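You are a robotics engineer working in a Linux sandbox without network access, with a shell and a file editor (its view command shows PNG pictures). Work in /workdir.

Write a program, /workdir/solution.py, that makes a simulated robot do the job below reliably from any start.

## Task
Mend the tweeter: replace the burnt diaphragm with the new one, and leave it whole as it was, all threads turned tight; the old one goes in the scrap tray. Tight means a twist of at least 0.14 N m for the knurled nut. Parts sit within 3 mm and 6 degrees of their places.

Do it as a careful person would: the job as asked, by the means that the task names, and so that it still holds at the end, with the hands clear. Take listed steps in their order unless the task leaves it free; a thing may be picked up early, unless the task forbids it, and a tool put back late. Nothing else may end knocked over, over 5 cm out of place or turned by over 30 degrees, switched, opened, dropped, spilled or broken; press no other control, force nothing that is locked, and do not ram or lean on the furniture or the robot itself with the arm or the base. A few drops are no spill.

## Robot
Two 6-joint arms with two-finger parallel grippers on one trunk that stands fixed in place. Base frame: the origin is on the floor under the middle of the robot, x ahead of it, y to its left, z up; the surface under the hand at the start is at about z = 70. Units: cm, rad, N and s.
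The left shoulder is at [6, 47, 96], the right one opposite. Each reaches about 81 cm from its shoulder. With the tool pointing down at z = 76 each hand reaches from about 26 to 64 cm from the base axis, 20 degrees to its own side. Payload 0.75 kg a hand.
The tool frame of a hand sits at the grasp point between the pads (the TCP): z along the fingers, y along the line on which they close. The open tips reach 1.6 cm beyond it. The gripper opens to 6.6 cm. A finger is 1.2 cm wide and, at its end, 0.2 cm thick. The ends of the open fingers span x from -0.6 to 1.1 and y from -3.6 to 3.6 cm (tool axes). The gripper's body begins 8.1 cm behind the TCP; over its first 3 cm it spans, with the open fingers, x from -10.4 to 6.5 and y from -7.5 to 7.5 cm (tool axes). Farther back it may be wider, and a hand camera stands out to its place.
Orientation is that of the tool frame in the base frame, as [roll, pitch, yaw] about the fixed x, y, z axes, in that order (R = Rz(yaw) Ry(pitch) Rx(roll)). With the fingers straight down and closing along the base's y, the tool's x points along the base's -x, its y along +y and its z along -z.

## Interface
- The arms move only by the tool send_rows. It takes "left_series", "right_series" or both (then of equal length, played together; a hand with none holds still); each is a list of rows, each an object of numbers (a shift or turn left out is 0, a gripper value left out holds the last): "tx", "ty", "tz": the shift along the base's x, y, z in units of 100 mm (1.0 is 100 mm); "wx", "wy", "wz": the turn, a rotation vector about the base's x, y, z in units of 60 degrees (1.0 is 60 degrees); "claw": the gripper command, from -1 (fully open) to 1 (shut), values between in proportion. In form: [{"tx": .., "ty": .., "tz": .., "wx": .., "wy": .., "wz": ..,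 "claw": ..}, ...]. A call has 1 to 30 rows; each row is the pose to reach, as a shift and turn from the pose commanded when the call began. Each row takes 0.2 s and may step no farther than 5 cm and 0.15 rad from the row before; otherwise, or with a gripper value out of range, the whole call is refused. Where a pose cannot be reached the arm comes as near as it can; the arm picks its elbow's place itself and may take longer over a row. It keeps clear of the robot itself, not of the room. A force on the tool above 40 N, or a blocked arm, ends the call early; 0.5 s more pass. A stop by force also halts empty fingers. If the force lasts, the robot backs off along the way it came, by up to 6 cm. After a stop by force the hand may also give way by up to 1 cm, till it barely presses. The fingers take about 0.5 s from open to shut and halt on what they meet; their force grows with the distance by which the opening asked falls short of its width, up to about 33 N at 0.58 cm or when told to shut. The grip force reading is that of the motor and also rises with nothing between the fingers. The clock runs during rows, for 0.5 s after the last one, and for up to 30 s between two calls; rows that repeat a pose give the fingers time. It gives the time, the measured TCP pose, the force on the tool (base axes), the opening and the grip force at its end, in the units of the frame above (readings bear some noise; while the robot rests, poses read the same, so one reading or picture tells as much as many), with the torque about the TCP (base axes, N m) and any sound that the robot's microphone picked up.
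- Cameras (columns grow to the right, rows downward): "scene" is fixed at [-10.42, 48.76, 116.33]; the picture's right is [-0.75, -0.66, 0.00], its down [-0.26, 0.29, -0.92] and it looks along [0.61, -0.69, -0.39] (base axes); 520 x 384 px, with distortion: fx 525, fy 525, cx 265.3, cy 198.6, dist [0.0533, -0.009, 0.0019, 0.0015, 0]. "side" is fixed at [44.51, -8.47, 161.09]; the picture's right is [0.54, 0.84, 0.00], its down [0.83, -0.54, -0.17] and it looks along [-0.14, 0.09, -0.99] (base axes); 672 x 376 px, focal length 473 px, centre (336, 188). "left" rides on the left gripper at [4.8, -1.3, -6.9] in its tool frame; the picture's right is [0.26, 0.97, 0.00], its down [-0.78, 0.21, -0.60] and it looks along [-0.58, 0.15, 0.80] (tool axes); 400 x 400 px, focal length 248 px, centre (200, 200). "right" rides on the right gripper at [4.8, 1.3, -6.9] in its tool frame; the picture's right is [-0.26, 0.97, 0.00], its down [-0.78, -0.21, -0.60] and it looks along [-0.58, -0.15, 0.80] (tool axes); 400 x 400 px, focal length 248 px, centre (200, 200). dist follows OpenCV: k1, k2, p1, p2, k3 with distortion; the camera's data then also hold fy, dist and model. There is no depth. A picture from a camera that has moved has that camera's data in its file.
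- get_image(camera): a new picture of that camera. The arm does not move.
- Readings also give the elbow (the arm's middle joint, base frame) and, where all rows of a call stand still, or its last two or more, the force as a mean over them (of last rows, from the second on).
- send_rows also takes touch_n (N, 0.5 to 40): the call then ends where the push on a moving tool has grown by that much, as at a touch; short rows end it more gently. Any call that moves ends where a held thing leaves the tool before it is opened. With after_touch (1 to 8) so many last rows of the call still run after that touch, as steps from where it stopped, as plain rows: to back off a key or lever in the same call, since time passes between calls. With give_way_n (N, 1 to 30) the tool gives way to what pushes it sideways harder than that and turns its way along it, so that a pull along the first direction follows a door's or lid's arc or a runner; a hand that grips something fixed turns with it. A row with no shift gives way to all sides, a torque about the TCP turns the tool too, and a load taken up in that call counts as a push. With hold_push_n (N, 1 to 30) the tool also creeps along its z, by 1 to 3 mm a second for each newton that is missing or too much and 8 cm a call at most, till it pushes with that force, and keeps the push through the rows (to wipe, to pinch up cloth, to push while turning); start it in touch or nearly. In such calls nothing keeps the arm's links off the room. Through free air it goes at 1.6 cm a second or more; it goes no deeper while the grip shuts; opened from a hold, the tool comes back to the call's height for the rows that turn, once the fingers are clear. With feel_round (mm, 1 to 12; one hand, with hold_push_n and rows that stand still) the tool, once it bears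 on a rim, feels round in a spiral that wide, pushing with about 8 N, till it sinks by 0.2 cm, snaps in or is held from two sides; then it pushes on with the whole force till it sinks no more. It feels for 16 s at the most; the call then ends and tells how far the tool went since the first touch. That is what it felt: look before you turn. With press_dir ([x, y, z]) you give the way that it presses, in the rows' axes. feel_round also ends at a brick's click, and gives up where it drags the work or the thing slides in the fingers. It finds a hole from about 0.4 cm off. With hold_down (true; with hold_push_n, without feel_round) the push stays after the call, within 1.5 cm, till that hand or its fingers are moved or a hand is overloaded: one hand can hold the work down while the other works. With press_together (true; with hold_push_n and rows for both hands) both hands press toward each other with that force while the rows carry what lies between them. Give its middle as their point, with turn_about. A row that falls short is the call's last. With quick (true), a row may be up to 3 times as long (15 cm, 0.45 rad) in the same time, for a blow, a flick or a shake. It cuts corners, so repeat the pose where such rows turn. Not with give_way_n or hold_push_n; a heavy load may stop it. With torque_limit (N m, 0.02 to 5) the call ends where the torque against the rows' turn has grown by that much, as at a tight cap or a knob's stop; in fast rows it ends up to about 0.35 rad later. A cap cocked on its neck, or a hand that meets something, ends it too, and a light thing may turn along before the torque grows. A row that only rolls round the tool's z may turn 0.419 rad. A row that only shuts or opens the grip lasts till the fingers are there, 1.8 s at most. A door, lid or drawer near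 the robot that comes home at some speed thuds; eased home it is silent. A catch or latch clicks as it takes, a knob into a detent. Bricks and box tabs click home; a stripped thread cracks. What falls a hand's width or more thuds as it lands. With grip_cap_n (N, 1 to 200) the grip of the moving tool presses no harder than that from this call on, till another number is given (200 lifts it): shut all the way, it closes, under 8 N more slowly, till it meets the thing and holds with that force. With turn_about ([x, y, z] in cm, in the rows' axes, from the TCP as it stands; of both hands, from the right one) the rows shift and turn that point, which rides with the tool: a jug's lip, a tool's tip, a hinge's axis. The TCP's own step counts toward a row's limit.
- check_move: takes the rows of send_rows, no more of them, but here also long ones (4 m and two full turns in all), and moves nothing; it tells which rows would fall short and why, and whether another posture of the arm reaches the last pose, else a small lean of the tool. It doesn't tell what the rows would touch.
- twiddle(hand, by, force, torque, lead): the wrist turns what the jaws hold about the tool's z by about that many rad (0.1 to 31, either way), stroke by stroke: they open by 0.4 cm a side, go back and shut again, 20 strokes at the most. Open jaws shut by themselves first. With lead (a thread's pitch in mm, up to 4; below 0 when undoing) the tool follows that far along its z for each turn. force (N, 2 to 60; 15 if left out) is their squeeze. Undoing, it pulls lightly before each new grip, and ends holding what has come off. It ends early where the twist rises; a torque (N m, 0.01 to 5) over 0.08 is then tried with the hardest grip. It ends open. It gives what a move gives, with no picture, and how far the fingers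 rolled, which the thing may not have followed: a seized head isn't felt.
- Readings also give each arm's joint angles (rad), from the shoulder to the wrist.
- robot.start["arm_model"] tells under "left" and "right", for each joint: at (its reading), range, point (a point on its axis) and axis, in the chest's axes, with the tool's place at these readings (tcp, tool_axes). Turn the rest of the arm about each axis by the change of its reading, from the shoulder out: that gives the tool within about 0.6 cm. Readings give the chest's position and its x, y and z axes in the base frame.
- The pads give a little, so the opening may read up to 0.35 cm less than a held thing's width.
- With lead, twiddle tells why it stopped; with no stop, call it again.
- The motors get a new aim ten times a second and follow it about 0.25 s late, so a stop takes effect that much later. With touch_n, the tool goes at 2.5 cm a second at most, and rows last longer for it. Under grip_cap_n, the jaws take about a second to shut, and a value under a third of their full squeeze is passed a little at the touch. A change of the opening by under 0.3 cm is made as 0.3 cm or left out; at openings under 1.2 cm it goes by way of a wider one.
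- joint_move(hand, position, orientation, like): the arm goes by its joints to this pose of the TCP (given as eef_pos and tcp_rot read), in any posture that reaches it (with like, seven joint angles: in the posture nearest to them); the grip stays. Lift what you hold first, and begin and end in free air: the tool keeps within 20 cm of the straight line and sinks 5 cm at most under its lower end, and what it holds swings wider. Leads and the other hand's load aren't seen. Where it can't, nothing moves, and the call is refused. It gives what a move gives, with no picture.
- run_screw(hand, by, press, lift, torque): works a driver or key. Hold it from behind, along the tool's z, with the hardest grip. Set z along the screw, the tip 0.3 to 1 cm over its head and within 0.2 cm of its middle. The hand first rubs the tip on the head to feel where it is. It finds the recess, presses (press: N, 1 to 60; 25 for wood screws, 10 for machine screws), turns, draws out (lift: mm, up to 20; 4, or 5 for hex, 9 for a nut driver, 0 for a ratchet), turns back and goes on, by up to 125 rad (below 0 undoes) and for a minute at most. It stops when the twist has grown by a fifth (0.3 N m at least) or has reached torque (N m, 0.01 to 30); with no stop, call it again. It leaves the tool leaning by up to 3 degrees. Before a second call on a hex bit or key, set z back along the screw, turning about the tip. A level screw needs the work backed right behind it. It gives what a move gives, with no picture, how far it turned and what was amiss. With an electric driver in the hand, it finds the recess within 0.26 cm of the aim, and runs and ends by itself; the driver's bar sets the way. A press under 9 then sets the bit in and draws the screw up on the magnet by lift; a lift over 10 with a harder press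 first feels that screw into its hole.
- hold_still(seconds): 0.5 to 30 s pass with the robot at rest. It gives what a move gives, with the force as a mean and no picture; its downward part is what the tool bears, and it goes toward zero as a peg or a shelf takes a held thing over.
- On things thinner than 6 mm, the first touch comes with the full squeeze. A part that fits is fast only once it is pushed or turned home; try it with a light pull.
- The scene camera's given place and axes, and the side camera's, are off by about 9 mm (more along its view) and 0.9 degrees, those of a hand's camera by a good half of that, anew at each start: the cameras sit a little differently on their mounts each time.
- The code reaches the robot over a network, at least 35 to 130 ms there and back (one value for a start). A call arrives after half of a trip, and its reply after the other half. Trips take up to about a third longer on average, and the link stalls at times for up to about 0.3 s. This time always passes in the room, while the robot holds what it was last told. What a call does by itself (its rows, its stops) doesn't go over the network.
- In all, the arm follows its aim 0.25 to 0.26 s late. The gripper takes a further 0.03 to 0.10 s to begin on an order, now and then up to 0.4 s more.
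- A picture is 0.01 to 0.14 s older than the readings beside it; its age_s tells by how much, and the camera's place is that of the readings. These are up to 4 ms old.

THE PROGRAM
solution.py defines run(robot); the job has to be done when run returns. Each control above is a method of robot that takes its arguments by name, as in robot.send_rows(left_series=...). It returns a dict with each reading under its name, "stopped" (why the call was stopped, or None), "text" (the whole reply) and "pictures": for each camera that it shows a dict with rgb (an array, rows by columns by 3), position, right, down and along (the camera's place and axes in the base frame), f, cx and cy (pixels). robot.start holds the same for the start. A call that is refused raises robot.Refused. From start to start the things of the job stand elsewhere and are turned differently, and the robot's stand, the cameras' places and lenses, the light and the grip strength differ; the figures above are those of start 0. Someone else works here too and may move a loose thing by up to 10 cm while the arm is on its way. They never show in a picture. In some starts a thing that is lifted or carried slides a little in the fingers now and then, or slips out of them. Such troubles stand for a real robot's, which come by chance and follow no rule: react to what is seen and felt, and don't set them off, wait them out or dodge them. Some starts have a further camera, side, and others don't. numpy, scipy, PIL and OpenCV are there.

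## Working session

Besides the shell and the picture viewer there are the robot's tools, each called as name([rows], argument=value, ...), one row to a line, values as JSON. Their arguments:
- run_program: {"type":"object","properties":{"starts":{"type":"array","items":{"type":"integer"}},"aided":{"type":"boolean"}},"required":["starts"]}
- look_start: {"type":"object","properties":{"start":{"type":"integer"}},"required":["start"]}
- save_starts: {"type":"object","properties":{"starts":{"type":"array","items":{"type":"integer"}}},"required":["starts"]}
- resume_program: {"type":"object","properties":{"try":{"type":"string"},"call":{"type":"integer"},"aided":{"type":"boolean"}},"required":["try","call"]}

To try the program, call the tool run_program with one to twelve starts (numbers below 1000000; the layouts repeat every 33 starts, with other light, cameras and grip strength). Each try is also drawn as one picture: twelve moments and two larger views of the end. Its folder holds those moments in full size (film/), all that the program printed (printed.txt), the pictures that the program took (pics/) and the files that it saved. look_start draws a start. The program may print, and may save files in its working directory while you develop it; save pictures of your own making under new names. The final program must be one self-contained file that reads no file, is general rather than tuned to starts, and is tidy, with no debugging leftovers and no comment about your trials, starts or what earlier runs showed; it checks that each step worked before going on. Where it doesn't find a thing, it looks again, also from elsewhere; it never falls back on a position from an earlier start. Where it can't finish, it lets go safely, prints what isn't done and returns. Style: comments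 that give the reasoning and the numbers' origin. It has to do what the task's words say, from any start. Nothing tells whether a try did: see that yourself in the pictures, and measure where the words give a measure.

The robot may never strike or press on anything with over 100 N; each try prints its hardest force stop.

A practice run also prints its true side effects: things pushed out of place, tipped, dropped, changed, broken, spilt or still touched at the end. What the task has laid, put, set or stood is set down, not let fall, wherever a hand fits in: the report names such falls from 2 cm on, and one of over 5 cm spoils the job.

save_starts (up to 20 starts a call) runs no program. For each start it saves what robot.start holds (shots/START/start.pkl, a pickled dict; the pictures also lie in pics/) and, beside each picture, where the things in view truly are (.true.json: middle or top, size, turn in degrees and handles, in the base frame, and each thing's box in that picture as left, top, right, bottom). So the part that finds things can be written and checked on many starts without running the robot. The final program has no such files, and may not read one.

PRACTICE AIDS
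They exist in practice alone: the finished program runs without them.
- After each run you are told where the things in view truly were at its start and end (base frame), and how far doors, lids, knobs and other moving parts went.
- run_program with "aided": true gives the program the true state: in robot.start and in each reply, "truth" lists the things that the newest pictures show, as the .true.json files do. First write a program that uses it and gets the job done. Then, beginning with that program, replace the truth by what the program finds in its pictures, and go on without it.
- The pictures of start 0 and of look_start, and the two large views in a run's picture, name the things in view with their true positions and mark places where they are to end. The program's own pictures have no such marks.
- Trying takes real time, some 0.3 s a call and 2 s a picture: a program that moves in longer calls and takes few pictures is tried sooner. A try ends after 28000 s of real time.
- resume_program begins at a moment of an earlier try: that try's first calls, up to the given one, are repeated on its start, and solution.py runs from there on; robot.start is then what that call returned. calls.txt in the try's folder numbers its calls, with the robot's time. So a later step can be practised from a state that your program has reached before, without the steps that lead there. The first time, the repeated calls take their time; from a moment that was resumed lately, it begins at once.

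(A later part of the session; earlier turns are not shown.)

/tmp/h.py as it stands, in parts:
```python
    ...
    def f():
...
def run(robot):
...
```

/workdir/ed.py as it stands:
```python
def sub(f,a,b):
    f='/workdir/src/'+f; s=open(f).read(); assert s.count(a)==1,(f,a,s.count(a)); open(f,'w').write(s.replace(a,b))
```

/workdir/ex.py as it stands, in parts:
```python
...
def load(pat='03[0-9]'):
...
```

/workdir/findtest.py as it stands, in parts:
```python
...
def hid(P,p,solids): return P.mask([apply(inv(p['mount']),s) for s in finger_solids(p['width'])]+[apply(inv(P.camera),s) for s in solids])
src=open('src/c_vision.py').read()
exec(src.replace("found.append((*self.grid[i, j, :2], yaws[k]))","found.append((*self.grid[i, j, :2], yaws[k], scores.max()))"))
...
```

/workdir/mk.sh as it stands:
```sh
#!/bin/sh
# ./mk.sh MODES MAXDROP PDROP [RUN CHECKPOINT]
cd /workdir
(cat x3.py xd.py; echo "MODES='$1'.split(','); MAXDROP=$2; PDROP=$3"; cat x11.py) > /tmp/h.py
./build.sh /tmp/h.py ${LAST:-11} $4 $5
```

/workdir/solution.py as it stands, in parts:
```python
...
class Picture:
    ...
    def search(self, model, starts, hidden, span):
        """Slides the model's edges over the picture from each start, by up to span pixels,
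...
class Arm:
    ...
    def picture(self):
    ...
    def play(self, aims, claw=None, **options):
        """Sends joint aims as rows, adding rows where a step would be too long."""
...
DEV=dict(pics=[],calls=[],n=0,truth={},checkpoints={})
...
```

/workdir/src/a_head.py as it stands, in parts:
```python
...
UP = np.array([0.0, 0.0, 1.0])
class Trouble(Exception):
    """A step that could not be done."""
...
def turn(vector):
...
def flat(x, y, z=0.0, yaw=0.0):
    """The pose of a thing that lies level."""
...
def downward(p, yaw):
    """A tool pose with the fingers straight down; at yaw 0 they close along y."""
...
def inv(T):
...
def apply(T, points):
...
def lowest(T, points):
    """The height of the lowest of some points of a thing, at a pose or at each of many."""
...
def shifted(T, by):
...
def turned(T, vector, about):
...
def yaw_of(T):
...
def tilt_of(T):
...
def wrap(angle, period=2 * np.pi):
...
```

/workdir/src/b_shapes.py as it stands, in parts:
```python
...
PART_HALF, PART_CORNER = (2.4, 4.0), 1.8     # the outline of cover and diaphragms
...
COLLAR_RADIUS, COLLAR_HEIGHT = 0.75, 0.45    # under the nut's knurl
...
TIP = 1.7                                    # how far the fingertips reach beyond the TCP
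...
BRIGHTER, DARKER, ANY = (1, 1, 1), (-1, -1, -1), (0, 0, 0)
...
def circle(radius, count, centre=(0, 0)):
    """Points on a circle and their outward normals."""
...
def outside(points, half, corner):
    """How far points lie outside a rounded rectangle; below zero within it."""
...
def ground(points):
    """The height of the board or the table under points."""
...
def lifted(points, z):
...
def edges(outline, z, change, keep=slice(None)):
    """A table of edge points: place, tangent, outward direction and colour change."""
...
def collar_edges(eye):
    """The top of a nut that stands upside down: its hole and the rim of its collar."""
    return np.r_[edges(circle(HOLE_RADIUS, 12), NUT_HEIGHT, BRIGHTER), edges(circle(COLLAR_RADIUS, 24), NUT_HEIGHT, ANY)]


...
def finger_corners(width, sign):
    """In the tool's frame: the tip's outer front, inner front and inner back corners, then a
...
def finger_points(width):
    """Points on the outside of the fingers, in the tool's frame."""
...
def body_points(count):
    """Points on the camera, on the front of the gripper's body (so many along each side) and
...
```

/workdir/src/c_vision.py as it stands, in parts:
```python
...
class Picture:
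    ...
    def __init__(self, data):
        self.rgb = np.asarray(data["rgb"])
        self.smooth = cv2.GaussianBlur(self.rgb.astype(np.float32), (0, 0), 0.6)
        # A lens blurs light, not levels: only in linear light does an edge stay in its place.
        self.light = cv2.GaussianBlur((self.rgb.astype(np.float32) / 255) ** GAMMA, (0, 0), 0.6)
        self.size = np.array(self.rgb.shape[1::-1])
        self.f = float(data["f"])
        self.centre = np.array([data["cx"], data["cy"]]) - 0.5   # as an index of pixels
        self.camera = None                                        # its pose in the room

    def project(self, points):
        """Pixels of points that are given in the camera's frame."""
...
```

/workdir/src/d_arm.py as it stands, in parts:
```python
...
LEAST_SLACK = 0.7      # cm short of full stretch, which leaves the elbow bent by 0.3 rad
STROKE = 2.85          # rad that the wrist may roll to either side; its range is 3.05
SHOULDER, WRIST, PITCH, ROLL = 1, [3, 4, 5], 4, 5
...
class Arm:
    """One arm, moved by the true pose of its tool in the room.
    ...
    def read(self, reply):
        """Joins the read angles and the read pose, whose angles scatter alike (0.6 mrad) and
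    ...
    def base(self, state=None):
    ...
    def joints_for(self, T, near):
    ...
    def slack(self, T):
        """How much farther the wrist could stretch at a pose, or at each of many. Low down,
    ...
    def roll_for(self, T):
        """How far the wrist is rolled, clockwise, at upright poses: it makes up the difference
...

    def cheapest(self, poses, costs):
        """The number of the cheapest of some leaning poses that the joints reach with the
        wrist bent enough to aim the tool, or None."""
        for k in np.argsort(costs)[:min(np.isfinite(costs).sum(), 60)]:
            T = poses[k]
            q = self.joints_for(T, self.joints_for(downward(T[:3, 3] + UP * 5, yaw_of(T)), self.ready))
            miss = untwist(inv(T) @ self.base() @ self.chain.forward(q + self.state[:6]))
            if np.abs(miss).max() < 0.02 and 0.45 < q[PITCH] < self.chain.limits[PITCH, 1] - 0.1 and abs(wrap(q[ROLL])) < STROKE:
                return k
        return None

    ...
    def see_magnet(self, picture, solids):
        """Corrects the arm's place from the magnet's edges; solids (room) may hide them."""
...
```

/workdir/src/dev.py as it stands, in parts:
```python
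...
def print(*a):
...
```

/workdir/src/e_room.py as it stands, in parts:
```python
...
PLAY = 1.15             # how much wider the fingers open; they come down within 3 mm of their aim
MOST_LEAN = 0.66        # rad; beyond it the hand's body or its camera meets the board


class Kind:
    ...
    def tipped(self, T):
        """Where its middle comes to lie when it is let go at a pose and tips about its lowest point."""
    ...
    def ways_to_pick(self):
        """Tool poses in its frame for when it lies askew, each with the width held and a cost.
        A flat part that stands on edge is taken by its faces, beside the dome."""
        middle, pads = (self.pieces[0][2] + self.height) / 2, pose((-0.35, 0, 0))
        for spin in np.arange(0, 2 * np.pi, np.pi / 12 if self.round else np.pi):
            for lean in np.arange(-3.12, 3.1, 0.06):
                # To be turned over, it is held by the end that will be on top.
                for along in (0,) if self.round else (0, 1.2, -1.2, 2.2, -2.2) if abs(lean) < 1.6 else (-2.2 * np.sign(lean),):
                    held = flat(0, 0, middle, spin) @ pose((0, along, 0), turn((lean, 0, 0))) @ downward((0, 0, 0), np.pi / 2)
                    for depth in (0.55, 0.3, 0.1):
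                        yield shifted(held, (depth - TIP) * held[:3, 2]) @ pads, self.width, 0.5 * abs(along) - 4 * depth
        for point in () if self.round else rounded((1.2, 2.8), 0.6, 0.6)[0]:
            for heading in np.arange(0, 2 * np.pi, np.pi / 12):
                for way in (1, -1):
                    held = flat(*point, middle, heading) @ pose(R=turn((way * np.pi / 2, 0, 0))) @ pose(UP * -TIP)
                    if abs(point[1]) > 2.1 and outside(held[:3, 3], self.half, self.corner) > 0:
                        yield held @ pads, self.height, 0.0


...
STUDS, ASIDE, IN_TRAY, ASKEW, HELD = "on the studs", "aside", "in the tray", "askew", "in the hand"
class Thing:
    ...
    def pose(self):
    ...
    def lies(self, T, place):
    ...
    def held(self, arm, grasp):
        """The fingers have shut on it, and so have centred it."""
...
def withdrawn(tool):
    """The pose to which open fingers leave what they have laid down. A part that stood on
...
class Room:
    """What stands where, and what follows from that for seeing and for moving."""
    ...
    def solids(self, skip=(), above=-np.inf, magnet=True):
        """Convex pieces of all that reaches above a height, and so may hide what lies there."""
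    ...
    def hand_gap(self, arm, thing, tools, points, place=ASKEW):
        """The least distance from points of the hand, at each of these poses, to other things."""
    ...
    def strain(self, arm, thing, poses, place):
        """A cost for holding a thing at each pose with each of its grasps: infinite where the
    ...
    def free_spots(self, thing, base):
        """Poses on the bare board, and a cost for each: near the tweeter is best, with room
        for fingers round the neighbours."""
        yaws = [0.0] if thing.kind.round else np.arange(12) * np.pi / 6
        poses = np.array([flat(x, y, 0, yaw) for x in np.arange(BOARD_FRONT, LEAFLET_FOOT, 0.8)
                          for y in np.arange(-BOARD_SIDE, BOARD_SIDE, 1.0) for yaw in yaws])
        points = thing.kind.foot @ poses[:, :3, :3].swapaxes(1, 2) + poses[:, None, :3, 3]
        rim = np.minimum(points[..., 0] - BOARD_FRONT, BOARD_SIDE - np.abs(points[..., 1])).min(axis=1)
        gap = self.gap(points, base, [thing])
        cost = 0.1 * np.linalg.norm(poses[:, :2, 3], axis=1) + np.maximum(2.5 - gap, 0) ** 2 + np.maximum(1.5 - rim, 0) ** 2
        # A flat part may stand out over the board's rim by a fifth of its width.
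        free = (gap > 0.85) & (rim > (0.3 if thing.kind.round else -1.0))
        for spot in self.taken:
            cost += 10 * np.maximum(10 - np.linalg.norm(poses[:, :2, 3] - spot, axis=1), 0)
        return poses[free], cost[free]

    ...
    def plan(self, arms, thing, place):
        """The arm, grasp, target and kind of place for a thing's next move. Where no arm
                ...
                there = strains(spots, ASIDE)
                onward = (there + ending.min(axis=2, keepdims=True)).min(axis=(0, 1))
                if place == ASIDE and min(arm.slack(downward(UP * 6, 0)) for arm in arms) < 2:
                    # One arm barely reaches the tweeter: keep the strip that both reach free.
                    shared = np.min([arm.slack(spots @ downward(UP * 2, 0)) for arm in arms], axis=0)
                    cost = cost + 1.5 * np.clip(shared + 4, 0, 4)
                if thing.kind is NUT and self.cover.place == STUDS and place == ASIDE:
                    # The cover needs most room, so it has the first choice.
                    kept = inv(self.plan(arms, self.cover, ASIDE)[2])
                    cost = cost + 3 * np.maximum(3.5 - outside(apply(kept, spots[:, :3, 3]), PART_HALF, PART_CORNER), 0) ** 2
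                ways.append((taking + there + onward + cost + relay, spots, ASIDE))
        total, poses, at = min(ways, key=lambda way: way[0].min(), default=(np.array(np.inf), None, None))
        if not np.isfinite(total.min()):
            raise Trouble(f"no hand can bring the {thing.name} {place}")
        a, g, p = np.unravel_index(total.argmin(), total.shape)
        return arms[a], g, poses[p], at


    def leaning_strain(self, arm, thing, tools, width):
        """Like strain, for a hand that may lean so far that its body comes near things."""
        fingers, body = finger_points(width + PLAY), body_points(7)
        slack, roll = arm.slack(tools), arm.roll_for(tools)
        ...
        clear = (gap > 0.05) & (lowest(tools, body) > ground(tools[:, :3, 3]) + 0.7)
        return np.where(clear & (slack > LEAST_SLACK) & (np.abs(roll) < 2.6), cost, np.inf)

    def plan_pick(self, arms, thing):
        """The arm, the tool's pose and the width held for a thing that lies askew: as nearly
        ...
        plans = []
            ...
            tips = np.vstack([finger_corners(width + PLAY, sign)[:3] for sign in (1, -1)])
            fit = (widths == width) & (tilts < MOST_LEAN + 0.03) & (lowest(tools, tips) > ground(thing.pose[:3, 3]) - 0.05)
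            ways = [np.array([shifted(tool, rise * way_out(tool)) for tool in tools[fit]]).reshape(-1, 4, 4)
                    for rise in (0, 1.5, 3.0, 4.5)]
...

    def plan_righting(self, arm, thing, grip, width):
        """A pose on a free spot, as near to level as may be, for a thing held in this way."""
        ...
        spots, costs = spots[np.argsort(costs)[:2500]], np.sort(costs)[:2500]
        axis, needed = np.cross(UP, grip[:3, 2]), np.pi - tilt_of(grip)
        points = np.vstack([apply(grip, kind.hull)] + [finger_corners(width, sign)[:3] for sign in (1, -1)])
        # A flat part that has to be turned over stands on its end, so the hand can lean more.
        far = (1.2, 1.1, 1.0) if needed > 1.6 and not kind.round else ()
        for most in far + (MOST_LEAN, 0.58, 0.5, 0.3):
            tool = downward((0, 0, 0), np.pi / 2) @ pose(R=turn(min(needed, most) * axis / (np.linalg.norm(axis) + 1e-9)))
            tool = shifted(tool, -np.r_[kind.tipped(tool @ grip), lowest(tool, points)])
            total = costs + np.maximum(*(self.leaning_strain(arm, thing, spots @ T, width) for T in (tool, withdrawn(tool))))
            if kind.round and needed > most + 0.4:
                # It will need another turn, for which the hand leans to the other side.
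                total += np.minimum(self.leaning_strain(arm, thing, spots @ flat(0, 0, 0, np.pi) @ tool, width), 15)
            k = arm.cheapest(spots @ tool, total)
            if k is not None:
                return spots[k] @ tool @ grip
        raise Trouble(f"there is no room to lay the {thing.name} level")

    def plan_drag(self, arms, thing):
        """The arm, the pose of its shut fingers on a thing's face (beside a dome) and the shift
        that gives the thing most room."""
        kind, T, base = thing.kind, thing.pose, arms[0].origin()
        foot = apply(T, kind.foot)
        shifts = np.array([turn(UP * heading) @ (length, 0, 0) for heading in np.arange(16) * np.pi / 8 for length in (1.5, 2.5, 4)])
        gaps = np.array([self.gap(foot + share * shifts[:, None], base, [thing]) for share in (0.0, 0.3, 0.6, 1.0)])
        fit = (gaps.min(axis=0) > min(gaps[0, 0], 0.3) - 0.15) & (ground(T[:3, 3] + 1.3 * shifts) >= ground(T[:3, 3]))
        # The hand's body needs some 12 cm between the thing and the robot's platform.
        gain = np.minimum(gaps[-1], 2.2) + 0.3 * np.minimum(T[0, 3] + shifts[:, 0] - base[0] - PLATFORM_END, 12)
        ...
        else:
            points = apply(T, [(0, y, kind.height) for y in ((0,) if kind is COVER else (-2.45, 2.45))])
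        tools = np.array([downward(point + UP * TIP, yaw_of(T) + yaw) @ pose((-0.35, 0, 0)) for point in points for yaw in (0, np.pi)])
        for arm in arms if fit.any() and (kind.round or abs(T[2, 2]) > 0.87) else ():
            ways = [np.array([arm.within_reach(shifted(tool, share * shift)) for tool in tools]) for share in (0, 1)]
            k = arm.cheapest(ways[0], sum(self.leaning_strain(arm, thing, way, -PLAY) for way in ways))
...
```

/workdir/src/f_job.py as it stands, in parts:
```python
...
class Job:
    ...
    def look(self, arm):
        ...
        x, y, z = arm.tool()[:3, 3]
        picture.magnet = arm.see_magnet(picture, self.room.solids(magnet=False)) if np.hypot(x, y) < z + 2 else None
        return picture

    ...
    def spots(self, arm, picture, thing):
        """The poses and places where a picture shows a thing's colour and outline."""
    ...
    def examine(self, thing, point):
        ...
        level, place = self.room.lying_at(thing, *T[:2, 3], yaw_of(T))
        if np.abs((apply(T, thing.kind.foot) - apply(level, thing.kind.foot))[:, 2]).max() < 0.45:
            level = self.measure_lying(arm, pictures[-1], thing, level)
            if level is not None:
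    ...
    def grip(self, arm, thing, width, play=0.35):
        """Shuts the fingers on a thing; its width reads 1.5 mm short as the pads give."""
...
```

View /workdir/runs/031_start2/film.png

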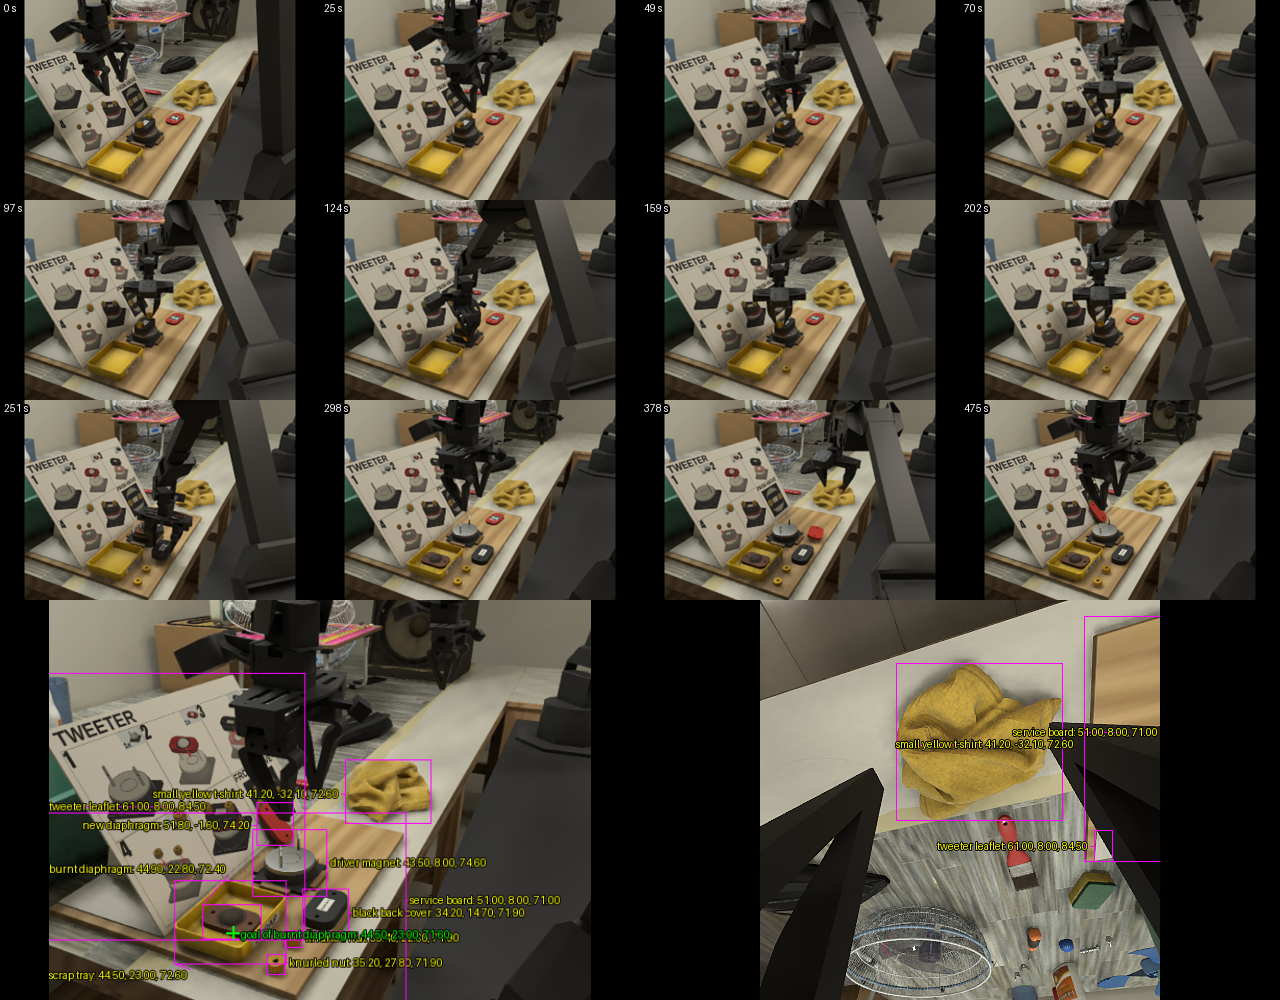

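```bash
cd /workdir; export OMP_NUM_THREADS=1 OPENBLAS_NUM_THREADS=1; cat > pdbg.py <<'E'
from ft import *
class R: pass
def scene(run,pid):
    D=pickle.load(open(f'runs/{run}/dev.pkl','rb')); f=[f for f in D['falls'] if f['pics'][0]==pid and len(f['pics'])==5][0]
    r=R(); r.start=pickle.load(open(f"shots/{int(run.split('start')[1])%33}/start.pkl",'rb')); p=D['pics'][f['pics'][-1]]
    c=np.array(p['truth']['driver magnet'][0]['centre']);c[2]=71.2
    arms=[Arm(r,'right'),Arm(r,'left')]
    for a in arms: a.state[6:9]=-c
    room=Room()
    for t,(n,pl,P) in zip(room.things,p['things']): t.rest,t.place=P,pl
    th=[t for t in room.things if t.name==f['name']][0]; th.lies(f['T'],ASKEW); return arms,room,th
if __name__=='__main__':
    arms,room,th=scene(sys.argv[1],int(sys.argv[2])); T=th.pose
    g,w,co=map(np.array,zip(*th.kind.ways_to_pick())); tools=T@g; tl=np.pi-tilt_of(tools); ln=np.pi-tilt_of(g)
    tips=np.vstack([finger_corners(4.8+PLAY,s)[:3] for s in(1,-1)]); fit_=(w==4.8)&(tl<MOST_LEAN+.03)&(tl>float(sys.argv[3])); lo=lowest(tools,tips)
    for k in np.flatnonzero(fit_&(lo>-0.05))[::3]:
        t=tools[k:k+1]; a=arms[0]
        qs=[a.joints_for(t[0],a.joints_for(downward(t[0,:3,3]+UP*5,yaw_of(t[0])),a.ready)) for a in arms]
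        print(f'tilt{np.degrees(tl[k]):.0f} lean{np.degrees(ln[k]):.0f} z',t[0,:3,2],'f',room.hand_gap(a,th,t,finger_points(5.95)),'b',room.hand_gap(a,th,t,body_points(7)),lowest(t,body_points(7)),*[np.r_[a.slack(t),a.roll_for(t),q[4]].round(1) for a,q in zip(arms,qs)])
E
python3 pdbg.py 031_start2 3 0.5
```

```text
tilt31 lean158 z [ 0.15  0.49 -0.86] f [1.49] b [4.91] [3.28] [12.3 -0.7  0.3] [-3.3 -2.8  2.1]
tilt37 lean141 z [ 0.32 -0.51 -0.8 ] f [0.58] b [1.64] [1.17] [-7.7 -0.7  1.9] [17.  -2.7 -0.1]
tilt34 lean144 z [ 0.32 -0.46 -0.83] f [0.61] b [2.45] [1.98] [-6.6 -0.7  1.9] [16.9 -2.7 -0. ]
tilt31 lean148 z [ 0.32 -0.41 -0.86] f [0.64] b [3.23] [2.79] [-5.4 -0.7  1.8] [16.7 -2.7  0.1]
tilt31 lean148 z [ 0.32 -0.41 -0.86] f [0.73] b [2.] [3.2] [-4.8  2.5  1.8] [16.5  0.4  0.1]
tilt34 lean144 z [ 0.32 -0.46 -0.83] f [0.71] b [1.76] [2.65] [-6.   2.5  1.9] [16.8  0.4 -0. ]
tilt37 lean141 z [ 0.32 -0.51 -0.8 ] f [0.69] b [1.2] [2.09] [-7.1  2.5  1.9] [17.   0.4 -0.1]
tilt37 lean151 z [ 0.11  0.59 -0.8 ] f [1.49] b [6.35] [1.26] [12.8  2.4  0.3] [-6.5  0.4  1.9]
```

```bash
cd /workdir; export OMP_NUM_THREADS=1 OPENBLAS_NUM_THREADS=1; python3 - <<'E'
from ed import sub
import re
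sub('d_arm.py','''    def cheapest(self, poses, costs):
        """The number of the cheapest of some leaning poses that the joints reach with the
        wrist bent enough to aim the tool, or None."""
''','''    def bend(self, T):
        """The angle between forearm and tool at each of some poses."""
        upper, fore = self.chain.upper, self.chain.fore
        wrist = T[:, :3, 3] - self.chain.hand * T[:, :3, 2] - apply(self.base(), self.chain.shoulder)
        far, out = np.linalg.norm(wrist, axis=1), np.linalg.norm(wrist[:, :2], axis=1)
        rise = np.arctan2(wrist[:, 2], out) + np.arccos(np.minimum((upper ** 2 + far ** 2 - fore ** 2) / (2 * upper * far), 1))
        forearm = wrist - upper * np.c_[wrist[:, :2] * (np.cos(rise) / out)[:, None], np.sin(rise)]
        return np.arccos(np.clip((forearm * T[:, :3, 2]).sum(axis=1) / fore, -1, 1))

    def cheapest(self, poses, costs):
        """The number of the cheapest of some leaning poses that the joints reach, or None."""
''')
sub('d_arm.py',"and 0.45 < q[PITCH] < self.chain.limits[PITCH, 1] - 0.1 and","and 0 < q[PITCH] < self.chain.limits[PITCH, 1] - 0.1 and")
sub('e_room.py','''        return np.where(clear & (slack > LEAST_SLACK) & (np.abs(roll) < 2.6), cost, np.inf)
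''','''        # A wrist that is nearly straight can't aim the tool sideways.
        able = (slack > LEAST_SLACK) & (np.abs(roll) < 2.6) & (arm.bend(tools) > 0.45)
        return np.where(clear & able, cost, np.inf)
''')
s=open('src/e_room.py').read(); a=s.index("        axis, needed = np.cross(UP"); b=s.index("    def plan_drag")
s=s[:a]+'''        axis, needed = np.cross(UP, grip[:3, 2]), np.pi - tilt_of(grip)
        points = np.vstack([apply(grip, kind.hull)] + [finger_corners(width, sign)[:3] for sign in (1, -1)])

        def laying(lean):
            tool = downward((0, 0, 0), np.pi / 2) @ pose(R=turn(lean * axis / (np.linalg.norm(axis) + 1e-9)))
            return shifted(tool, -np.r_[kind.tipped(tool @ grip), lowest(tool, points)])

        # From these tilts a nut and a flat part drop level by themselves.
        drops = 0.4 if kind.round else 1.35
        leans = [min(needed, most) for most in (MOST_LEAN, 0.58, 0.5, 0.3)]
        if needed - MOST_LEAN > drops and not kind.round:
            # Held by its upper end it lets the hand lean farther. If that isn't enough, it is
            # laid back upside down, turned so that it can be taken at a better lean.
            leans = [lean for lean in (1.2, 1.1, 1.0, 0.8) if needed - lean < drops] + [needed - np.pi]
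        for lean in leans:
            tool = laying(lean)
            total = costs + np.maximum(*(self.leaning_strain(arm, thing, spots @ T, width) for T in (tool, withdrawn(tool))))
            if needed - lean > drops:
                total += np.minimum(self.leaning_strain(arm, thing, spots @ laying(-MOST_LEAN), width), 30)
            k = arm.cheapest(spots @ tool, total)
            if k is not None:
                return spots[k] @ tool @ grip
        raise Trouble(f"there is no room to lay the {thing.name} level")

'''+s[b:]
open('src/e_room.py','w').write(s)
E
cat > /tmp/t.py <<'E'
import sys; sys.path.insert(0,'/workdir')
from pdbg import *
arms,room,th=scene('031_start2',3)
a=arms[0]; rng=np.random.default_rng(0)
for _ in range(4):
    t=turned(downward((-8,-8,4),rng.normal()),np.r_[rng.normal(0,.4,2),0],(-8,-8,2)); print(a.bend(t[None]),a.joints_for(t,a.ready)[4].round(2),a.slack(t).round(1))
for _ in range(3):
    arm,tool,w=room.plan_pick(arms,th); g=inv(tool)@th.pose; tg=room.plan_righting(arm,th,g,w)
    print(f"{arm.side[0]} pick{180-np.degrees(tilt_of(tool)):.0f} rel{180-np.degrees(tilt_of(g)):.0f} put{180-np.degrees(tilt_of(tg@inv(g))):.0f} left{np.degrees(tilt_of(tg)):.0f} at{tg[:3,3].round(1)} y{tg[:3,1]}")
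    if tilt_of(tg)<2: break
    th.lies(tg,ASKEW)
E
python3 /tmp/t.py; python3 picktest.py 11.5 13.0 16.6 3.3 4.4 5.2 5.0
```

```text
[1.56] 1.56 0.2
[1.81] 2.15 -1.3
[0.31] 0.31 13.1
[1.68] 1.66 -0.5
l pick20 rel162 put18 left180 at[ -2.1 -10.5   1.7] y[ 1. -0. -0.]
r pick39 rel141 put39 left180 at[  0.3 -10.5   1.7] y[ 1. -0. -0.]
r pick39 rel141 put39 left180 at[  0.3 -10.5   1.7] y[ 1. -0. -0.]
11.5 cover at[-0. -3.  5.] t62 w4.8 r pick37 rel28 z4.6 put28 left0 at[  1.1 -10.5   0. ] 3s
13.0 right at[ -5. -14.   1.] t180 w2.2 r pick39 rel141 z0.6 put38 left103 at[ -8.5 -21.2   1.4] 4s
16.6 new d at[-0. -5.  4.] t62 w4.8 r pick20 rel45 z4.3 put38 left7 at[ -8.5 -13.5   0.5] 4s
3.3  burnt at[-0.  5.  4.] t64 w4.8 l pick39 rel28 z5.6 put28 left0 at[ -5.3 -17.5   0.3] 3s
4.4  cover at[ 1. -3.  4.] t59 w1.53 r pick34 rel90 z5.6 put38 left52 at[-0.3 -9.9  2.3] 2s
5.0  right at[  2. -12.   1.] t180 w2.2 r pick39 rel141 z0.6 put38 left103 at[ -7.  -21.1   1.4] 4s
5.2  cover at[ 0. -3.  4.] t66 w1.53 l pick25 rel90 z5.8 put38 left52 at[ -4.5 -13.    1.9] 2s
```

```bash
cd /workdir; export OMP_NUM_THREADS=1 OPENBLAS_NUM_THREADS=1; cat > /tmp/t.py <<'E'
import sys; sys.path.insert(0,'/workdir')
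from pdbg import *
arms,room,th=scene('031_start2',3)
arm,tool,w=room.plan_pick(arms,th); th.lies(room.plan_righting(arm,th,inv(tool)@th.pose,w),ASKEW)
arm,tool,w=room.plan_pick(arms,th); print(tool[:3,0],tool[:3,2])
old=room.leaning_strain
def ls(arm,thing,tools,width):
    r=old(arm,thing,tools,width); b=body_points(7)
    c=[room.hand_gap(arm,thing,tools,finger_points(width+PLAY))>.05,room.hand_gap(arm,thing,tools,b)>1.05,arm.slack(tools)>.7,abs(arm.roll_for(tools))<2.6,arm.bend(tools)>.45]
    print(f"tilt{180-np.degrees(tilt_of(tools[0])):.0f} low{lowest(tools,b)[0]:.1f} tip{apply(tools[0],(0,0,TIP))[2]:.1f}",len(tools),[int(x.sum()) for x in c],np.all(c,axis=0).sum(),np.isfinite(r).sum()); return r
room.leaning_strain=ls
room.plan_righting(arm,th,inv(tool)@th.pose,w)
E
python3 /tmp/t.py
```

```text
[-0.78  0.   -0.63] [ 0.63 -0.   -0.78]
tilt69 low-0.6 tip5.5 2114 [2114, 633, 1040, 1763, 2114] 293 0
tilt69 low1.5 tip7.7 2114 [2074, 338, 1021, 1783, 2114] 189 189
tilt39 low1.9 tip1.0 2114 [2021, 1051, 1190, 1758, 1762] 591 591
tilt39 low3.9 tip3.0 2114 [2092, 1262, 1228, 1758, 1764] 665 665
tilt38 low2.2 tip1.1 2114 [1951, 1019, 1173, 1751, 1760] 543 543
```

```bash
cd /workdir; export OMP_NUM_THREADS=1 OPENBLAS_NUM_THREADS=1; python3 - <<'E'
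from ed import sub
sub('e_room.py','''            for lean in np.arange(-3.12, 3.1, 0.06):
                # To be turned over, it is held by the end that will be on top.
                for along in (0,) if self.round else (0, 1.2, -1.2, 2.2, -2.2) if abs(lean) < 1.6 else (-2.2 * np.sign(lean),):
''','''            for lean in np.arange(-3.12 if self.round else -1.56, 3.5, 0.06):
                # To be turned over, a flat part is held by the end that will be on top, and so
                # that the camera's side of the hand, the shorter one, will be below.
                for along in (0,) if self.round else (0, 1.2, -1.2, 2.2, -2.2) if lean < 1.6 else (-2.2,):
''')
sub('e_room.py','''-1.56, 3.5, 0.06)''','''-1.56, 3.14, 0.06)''')
sub('e_room.py','''for lean in (1.2, 1.1, 1.0, 0.8) if''','''for lean in (1.2, 1.13, 1.0, 0.8) if''')
E
cat > /tmp/t.py <<'E'
import sys; sys.path.insert(0,'/workdir')
from pdbg import *
arms,room,th=scene('031_start2',3)
for _ in range(3):
    arm,tool,w=room.plan_pick(arms,th); g=inv(tool)@th.pose; tg=room.plan_righting(arm,th,g,w)
    print(f"{arm.side[0]} pick{180-np.degrees(tilt_of(tool)):.0f} rel{180-np.degrees(tilt_of(g)):.0f} put{180-np.degrees(tilt_of(tg@inv(g))):.0f} left{np.degrees(tilt_of(tg)):.0f} at{tg[:3,3].round(1)} y{tg[:3,1]}")
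    if tilt_of(tg)<2: break
    th.lies(tg,ASKEW)
E
python3 /tmp/t.py; LAST=6 ./mk.sh none 0 0 030_start2 p42
```

```text
r pick17 rel168 put12 left180 at[ -3.7 -11.5   1.7] y[ 0.87 -0.5  -0.  ]
r pick39 rel141 put69 left72 at[-0.5 -9.8  3.8] y[-0.    0.31 -0.95]
resume at call 193
```

resume_program(try="030_start2", call=193, aided=true)

```text
start 2: the program ran to its end; ended at 682 s after 163 calls; force stops 0; side effects: none; picture: runs/032_start2/film.png
truly, at the start (base frame, cm): new diaphragm middle [39.2, -7.3, 72.0], turned -97.0 degrees; black back cover middle [43.5, 8.0, 76.0], turned -90.0 degrees; knurled nut middle [43.5, 11.0, 77.5], turned -90.0 degrees; knurled nut middle [43.5, 5.0, 77.5], turned -90.0 degrees; burnt diaphragm middle [43.5, 8.0, 75.2], turned -90.0 degrees; scrap top [44.5, 23.0, 71.6], turned -90.0 degrees; scrap tray middle [44.5, 23.0, 72.6], turned -90.0 degrees; driver magnet middle [43.5, 8.0, 74.6], turned -90.0 degrees; tweeter leaflet middle [61.0, 8.0, 84.5], turned -90.0 degrees; service board middle [51.0, 8.0, 71.0], turned -90.0 degrees; small yellow t-shirt middle [41.2, -32.1, 72.6], its own corners (two of the hem, then the upper outer ends) [[43.0, -32.9, 70.1], [39.6, -27.0, 70.1], [37.4, -23.4, 70.5], [47.8, -39.4, 70.1]], the middle of its top edge [41.1, -20.6, 70.1], 24% lying open
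truly, at the end (base frame, cm): new diaphragm middle [43.6, 8.0, 75.2], turned 90.0 degrees; black back cover middle [34.3, 14.7, 71.9], turned -90.0 degrees; knurled nut middle [35.2, 27.8, 71.9], turned -124.0 degrees; knurled nut middle [35.5, 22.6, 71.9], turned -119.0 degrees; burnt diaphragm middle [44.9, 22.8, 72.4], turned 0.0 degrees; scrap top [44.5, 23.0, 71.6], turned -90.0 degrees; small yellow t-shirt middle [41.2, -32.1, 72.6], its own corners (two of the hem, then the upper outer ends) [[43.0, -32.9, 70.1], [39.6, -27.0, 70.1], [37.4, -23.4, 70.5], [47.8, -39.4, 70.1]], the middle of its top edge [41.1, -20.6, 70.1], 24% lying open; scrap tray middle [44.5, 23.0, 72.6], turned -90.0 degrees; driver magnet middle [43.5, 8.0, 74.6], turned -90.0 degrees; service board middle [51.0, 8.0, 71.0], turned -90.0 degrees; tweeter leaflet middle [61.0, 8.0, 84.5], turned -90.0 degrees
truly, parts that move: fourth rim clip of the small front guard turns from 0 (shut) to 70 (open) degrees: 70 at the start, 70 to 70 on the way, 70 at the end
mode none
found new d askew [-8.5 -5.2  1. ] t168 err 0.2 t168
Looking again: the new diaphragm lay askew and has been laid down anew.
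found new d askew [ -2.1 -13.7   1. ] t172 err 0.3 t169
Looking again: the new diaphragm lay askew and has been laid down anew.
found new d askew [ -9.7 -19.9   1.2] t2 err 0.4 t0
Looking again: the new diaphragm lay askew and has been laid down anew.
found new d aside [  2.1 -20.2   1. ] t0 err 0.2 t0
The tweeter is mended, its nuts are tight and the burnt diaphragm is in the scrap tray.
end 682.3
```

```bash
cd /workdir; export OMP_NUM_THREADS=1 OPENBLAS_NUM_THREADS=1; grep -E "PICK|RIGHTING|SOUND|STOPPED|found" runs/032_start2/log.txt | sed 's/  */ /g' | cut -c1-150; python3 - <<'E'
from ed import sub
sub('f_job.py','''        if np.abs((apply(T, thing.kind.foot) - apply(level, thing.kind.foot))[:, 2]).max() < 0.45:
''','''        # The lowest thing that it could lie on is 0.9 cm high.
        heights = apply(T, thing.kind.foot)[:, 2] - level[2, 3]
        if T[2, 2] > 0 and np.ptp(heights) < 0.55 and abs(heights.mean()) < 0.6:
''')
E
LAST=4 ./mk.sh none 0 0 030_start4 p25
```

```text
found new d askew [-8.5 -5.2 1. ] t168 err 0.2 t168
 #213 t=389.0 PICK new diaphragm right at [-8.17 -8.14 2.21] tool tilt 21 lean 165 w4.8
 #213 t=389.0 RIGHTING to [ -2.1 -13.5 1.7] y-120.0 t180.0
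found new d askew [ -2.1 -13.7 1. ] t172 err 0.3 t169
 #257 t=469.9 PICK new diaphragm right at [ -5.07 -12.54 2.28] tool tilt 39 lean 138 w4.8
 #257 t=469.9 RIGHTING to [-10.56 -17.32 3.73] y30.0 t68.8
found new d askew [ -9.7 -19.9 1.2] t2 err 0.4 t0
 #292 t=545.5 PICK new diaphragm right at [ -9.82 -19.6 1.94] tool tilt 2 lean 0 w4.8
 #292 t=545.5 RIGHTING to [ 1.9 -20.5 0.12] y90.0 t0.0
found new d aside [ 2.1 -20.2 1. ] t0 err 0.2 t0
resume at call 176
```

resume_program(try="030_start4", call=176, aided=true)

```text
start 4: the program ran to its end; ended at 401 s after 61 calls; force stops 0; side effects: none; picture: runs/033_start4/film.png
truly, at the start (base frame, cm): new diaphragm middle [38.2, -20.3, 72.0], turned -13.0 degrees; black back cover middle [38.5, -2.0, 76.0], turned -90.0 degrees; knurled nut middle [38.5, 1.0, 77.5], turned -90.0 degrees; knurled nut middle [38.5, -5.0, 77.5], turned -90.0 degrees; burnt diaphragm middle [38.5, -2.0, 75.2], turned -90.0 degrees; scrap top [39.5, 13.0, 71.6], turned -90.0 degrees; scrap tray middle [39.5, 13.0, 72.6], turned -90.0 degrees; tweeter leaflet middle [56.0, -2.0, 84.5], turned -90.0 degrees; driver magnet middle [38.5, -2.0, 74.6], turned -90.0 degrees; service board middle [46.0, -2.0, 71.0], turned -90.0 degrees; small yellow t-shirt middle [36.2, -42.1, 72.6], its own corners (two of the hem, then the upper outer ends) [[38.0, -42.9, 70.1], [34.6, -37.1, 70.1], [32.4, -33.4, 70.5], [42.8, -49.4, 70.1]], the middle of its top edge [36.1, -30.6, 70.1], 24% lying open
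truly, at the end (base frame, cm): new diaphragm middle [38.2, -20.3, 72.0], turned -13.0 degrees; black back cover middle [30.1, 7.2, 71.9], turned 118.0 degrees; knurled nut middle [31.0, -16.7, 71.9], turned -132.0 degrees; knurled nut middle [31.1, -11.5, 71.9], turned -108.0 degrees; burnt diaphragm middle [38.5, -2.0, 75.2], turned -89.0 degrees; scrap top [39.5, 13.0, 71.6], turned -90.0 degrees; small yellow t-shirt middle [36.2, -42.1, 72.6], its own corners (two of the hem, then the upper outer ends) [[38.0, -42.9, 70.1], [34.6, -37.1, 70.1], [32.4, -33.4, 70.5], [42.8, -49.4, 70.1]], the middle of its top edge [36.1, -30.6, 70.1], 24% lying open; scrap tray middle [39.5, 13.0, 72.6], turned -90.0 degrees; driver magnet middle [38.5, -1.9, 74.6], turned -90.0 degrees; tweeter leaflet middle [56.0, -2.0, 84.5], turned -90.0 degrees; paint brush middle [61.0, -38.0, 70.8], turned 5.0 degrees; service board middle [46.0, -2.0, 71.0], turned -90.0 degrees
mode none
found cover askew [-0.  -3.7  5. ] t64 err 0.1 t63
Looking again: the cover lay askew and has been laid down anew.
found cover aside [-8.3  9.2  0.8] t0 err 0.2 t0
The tweeter is mended, its nuts are tight and the burnt diaphragm is in the scrap tray.
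end 400.7
```

```bash
cd /workdir; python3 - <<'E'
s=open('src/a_head.py').read()
doc='''"""Mends the tweeter: both knurled nuts and the cover come off, the burnt diaphragm goes into
the scrap tray, the new one goes on the studs, and cover and nuts go back and are turned tight.

The arms read their own pose wrong by some millimetres and degrees, while the holes leave 1 mm
of play. So everything is measured with the hand cameras, by fitting outlines to edges, and
relative to the tweeter's magnet, which also serves to calibrate each arm as it works.

Each step is "bring this thing to that place". Every grip and every placing is checked by the
fingers' opening and by a picture. A thing that has been moved or has slipped is searched for,
laid level if it lies askew, and the step is planned anew from there.

Lengths are in cm, angles in rad, and poses are 4 x 4 matrices.
"""

'''
if not s.startswith('"""'): open('src/a_head.py','w').write(doc+s)
E
./build.sh final; wc -l solution.py; awk 'length>120{print FILENAME": "FNR": "length}' src/[a-f]_*.py; python3 - <<'E'
import ast,re,collections
s=open('/workdir/solution.py').read(); t=ast.parse(s)
words=collections.Counter(re.findall(r'[A-Za-z_]\w*',s))
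for n in ast.walk(t):
    if isinstance(n,(ast.FunctionDef,ast.ClassDef)) and words[n.name]<2: print('unused',n.name)
    if isinstance(n,ast.Name) and isinstance(n.ctx,ast.Store) and words[n.id]<2: print('unused var',n.id,n.lineno)
    if isinstance(n,ast.Attribute) and isinstance(n.ctx,ast.Store) and words[n.attr]<2: print('unused attr',n.attr)
    if isinstance(n,ast.FunctionDef):
        names={x.id for x in ast.walk(n) if isinstance(x,ast.Name) and isinstance(x.ctx,ast.Load)}
        for a in n.args.args:
            if a.arg not in names and a.arg!='self': print('unused arg',n.name,a.arg)
        for x in ast.walk(n):
            if isinstance(x,ast.Name) and isinstance(x.ctx,ast.Store) and x.id not in names and x.id!='_': print('unused local',n.name,x.id)
L=s.split('\n')
for i,l in enumerate(L):
    b=0
    while i-b-1>=0 and L[i-b-1]=='': b+=1
    if l and b>2 or (l.startswith('    ') and b>1) or (l.startswith(('# ----','def ','class ')) and b!=2 and not L[i-b-1].startswith('#')): print('blank',i+1,b,l[:50])
E
```

```text
2186 solution.py
src/b_shapes.py: 156: 121
src/d_arm.py: 96: 127
src/d_arm.py: 106: 126
src/e_room.py: 52: 126
src/e_room.py: 54: 121
src/e_room.py: 218: 124
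src/e_room.py: 262: 125
src/e_room.py: 295: 123
src/e_room.py: 331: 125
src/e_room.py: 344: 133
src/e_room.py: 356: 135
src/f_job.py: 42: 121
unused arg diaphragm_edges eye
unused arg collar_edges eye
unused arg tray_edges eye
unused arg like_red blue
unused arg like_red light
unused arg like_yellow red
unused arg like_yellow light
unused arg like_brass red
unused arg like_grey light
unused arg like_hole red
unused arg like_hole blue
unused arg model eye
blank 1081 3 # ------------------------------------------------
blank 1350 2     def leaning_strain(self, arm, thing, tools, wi
blank 1443 1 # ------------------------------------------------
```

```bash
cd /workdir; export OMP_NUM_THREADS=1 OPENBLAS_NUM_THREADS=1; cat > lint.sh <<'E'
#!/bin/sh
cd /workdir; awk 'length>120{print FILENAME": "FNR": "$0}' src/[a-f]_*.py
E
chmod +x lint.sh; python3 - <<'E'
from ed import sub
import glob
sub('b_shapes.py',"""NUT_HEIGHT, BRIGHTER), edges(circle(COLLAR_RADIUS, 24)""","""NUT_HEIGHT, BRIGHTER),
                 edges(circle(COLLAR_RADIUS, 24)""")
sub('d_arm.py',"""        rise = np.arctan2(wrist[:, 2], out) + np.arccos(np.minimum((upper ** 2 + far ** 2 - fore ** 2) / (2 * upper * far), 1))
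""","""        cosine = (upper ** 2 + far ** 2 - fore ** 2) / (2 * upper * far)
        rise = np.arctan2(wrist[:, 2], out) + np.arccos(np.minimum(cosine, 1))
""")
sub('d_arm.py',"""            if np.abs(miss).max() < 0.02 and 0 < q[PITCH] < self.chain.limits[PITCH, 1] - 0.1 and abs(wrap(q[ROLL])) < STROKE:
""","""            in_range = 0 < q[PITCH] < self.chain.limits[PITCH, 1] - 0.1 and abs(wrap(q[ROLL])) < STROKE
            if np.abs(miss).max() < 0.02 and in_range:
""")
sub('e_room.py',"""                    held = flat(0, 0, middle, spin) @ pose((0, along, 0), turn((lean, 0, 0))) @ downward((0, 0, 0), np.pi / 2)
                    for depth in (0.55, 0.3, 0.1):
                        yield shifted(held, (depth - TIP) * held[:3, 2]) @ pads, self.width, 0.5 * abs(along) - 4 * depth
""","""                    held = flat(0, 0, middle, spin) @ pose((0, along, 0), turn((lean, 0, 0))) @ ACROSS
                    for depth in (0.55, 0.3, 0.1):
                        yield held @ pose(UP * (depth - TIP)) @ pads, self.width, 0.5 * abs(along) - 4 * depth
""")
sub('e_room.py',"""the hand's body or its camera meets the board
""","""the hand's body or its camera meets the board
ACROSS = downward((0, 0, 0), np.pi / 2)     # an upright tool that closes across a thing's width
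""")
sub('e_room.py',"tool = downward((0, 0, 0), np.pi / 2) @ pose(R=turn(lean","tool = ACROSS @ pose(R=turn(lean")
sub('e_room.py',"""        cost = 0.1 * np.linalg.norm(poses[:, :2, 3], axis=1) + np.maximum(2.5 - gap, 0) ** 2 + np.maximum(1.5 - rim, 0) ** 2
""","""        cost = (0.1 * np.linalg.norm(poses[:, :2, 3], axis=1)
                + np.maximum(2.5 - gap, 0) ** 2 + np.maximum(1.5 - rim, 0) ** 2)
""")
sub('e_room.py',"""                    kept = inv(self.plan(arms, self.cover, ASIDE)[2])
                    cost = cost + 3 * np.maximum(3.5 - outside(apply(kept, spots[:, :3, 3]), PART_HALF, PART_CORNER), 0) ** 2
""","""                    beside = apply(inv(self.plan(arms, self.cover, ASIDE)[2]), spots[:, :3, 3])
                    cost = cost + 3 * np.maximum(3.5 - outside(beside, PART_HALF, PART_CORNER), 0) ** 2
""")
sub('e_room.py',"""            fit = (widths == width) & (tilts < MOST_LEAN + 0.03) & (lowest(tools, tips) > ground(thing.pose[:3, 3]) - 0.05)
""","""            above = lowest(tools, tips) > ground(thing.pose[:3, 3]) - 0.05
            fit = (widths == width) & (tilts < MOST_LEAN + 0.03) & above
""")
sub('e_room.py',"""            total = costs + np.maximum(*(self.leaning_strain(arm, thing, spots @ T, width) for T in (tool, withdrawn(tool))))
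            if needed - lean > drops:
                total += np.minimum(self.leaning_strain(arm, thing, spots @ laying(-MOST_LEAN), width), 30)
""","""            total = costs + np.maximum(strain(tool), strain(withdrawn(tool)))
            if needed - lean > drops:
                # It will need another turn, for which the hand leans to the other side.
                total += np.minimum(strain(laying(-MOST_LEAN)), 30)
""")
sub('e_room.py',"""        # From these tilts a nut""","""        def strain(tool):
            return self.leaning_strain(arm, thing, spots @ tool, width)

        # From these tilts a nut""")
sub('e_room.py',"""        shifts = np.array([turn(UP * heading) @ (length, 0, 0) for heading in np.arange(16) * np.pi / 8 for length in (1.5, 2.5, 4)])
""","""        shifts = np.vstack([lifted(circle(length, 16)[0], 0.0) for length in (1.5, 2.5, 4)])
""")
sub('e_room.py',"""        tools = np.array([downward(point + UP * TIP, yaw_of(T) + yaw) @ pose((-0.35, 0, 0)) for point in points for yaw in (0, np.pi)])
""","""        tools = np.array([downward(point + UP * TIP, yaw_of(T) + yaw) @ pose((-0.35, 0, 0))
                          for point in points for yaw in (0, np.pi)])
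""")
sub('e_room.py',"return arms[a], g, poses[p], at\n\n\n","return arms[a], g, poses[p], at\n\n")
sub('f_job.py',"""        picture.magnet = arm.see_magnet(picture, self.room.solids(magnet=False)) if np.hypot(x, y) < z + 2 else None
        return""","""        picture.magnet = arm.see_magnet(picture, self.room.solids(magnet=False)) if np.hypot(x, y) < z + 2 else None
        return""")
sub('c_vision.py',"""        self.camera = None                                        # its pose in the room
""","""        self.camera = None                                        # its pose in the room
        self.magnet = None                                        # the magnet's fit, if it is shown
""")
sub('f_job.py',"""        picture.magnet = arm.see_magnet(picture, self.room.solids(magnet=False)) if np.hypot(x, y) < z + 2 else None
""","""        if np.hypot(x, y) < z + 2:
            picture.magnet = arm.see_magnet(picture, self.room.solids(magnet=False))
""")
fs=sorted(glob.glob('src/[a-f]_*.py'))
for f in fs:
    s=open(f).read().strip('\n')+('\n' if f==fs[-1] else '\n\n\n'); open(f,'w').write(s)
E
./lint.sh
```

```text
src/f_job.py: 42:             start = picture.search(kind.edges, [prior @ change], hidden, 2 * int(span * picture.f / prior[2, 3] / 2 + 1))
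```

```bash
cd /workdir; export OMP_NUM_THREADS=1 OPENBLAS_NUM_THREADS=1; python3 - <<'E'
from ed import sub
sub('f_job.py',"""            start = picture.search(kind.edges, [prior @ change], hidden, 2 * int(span * picture.f / prior[2, 3] / 2 + 1))
""","""            pixels = 2 * int(span * picture.f / prior[2, 3] / 2 + 1)
            start = picture.search(kind.edges, [prior @ change], hidden, pixels)
""")
E
./lint.sh; python3 /tmp/t.py; python3 picktest.py 11.5 13.0 15.3 4.4; ./build.sh final; cp -r src old/src_034; tail -3 solution.py; grep -c "DEV\|pickle" solution.py
```

```text
r pick17 rel168 put12 left180 at[ -3.7 -11.5   1.7] y[ 0.87 -0.5  -0.  ]
r pick39 rel141 put69 left72 at[-0.5 -9.8  3.8] y[-0.    0.31 -0.95]
11.5 cover at[-0. -3.  5.] t62 w4.8 r pick37 rel28 z4.6 put28 left0 at[  1.1 -10.5   0. ] 3s
13.0 right at[ -5. -14.   1.] t180 w2.2 r pick39 rel141 z0.6 put38 left103 at[ -8.5 -21.2   1.4] 4s
15.3 burnt at[-10.   3.   2.] t166 DRAG r [-9.78  3.15  1.93] [-0.  -1.5  0. ]
4.4  cover at[ 1. -3.  4.] t59 w1.53 r pick34 rel90 z5.6 put38 left52 at[-0.3 -9.9  2.3] 2s
        print(f"Stopped: {trouble}. Not done: {', '.join(name for name, _ in steps)}.")
        job.let_go()
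    job.take_turn(None)
0
```

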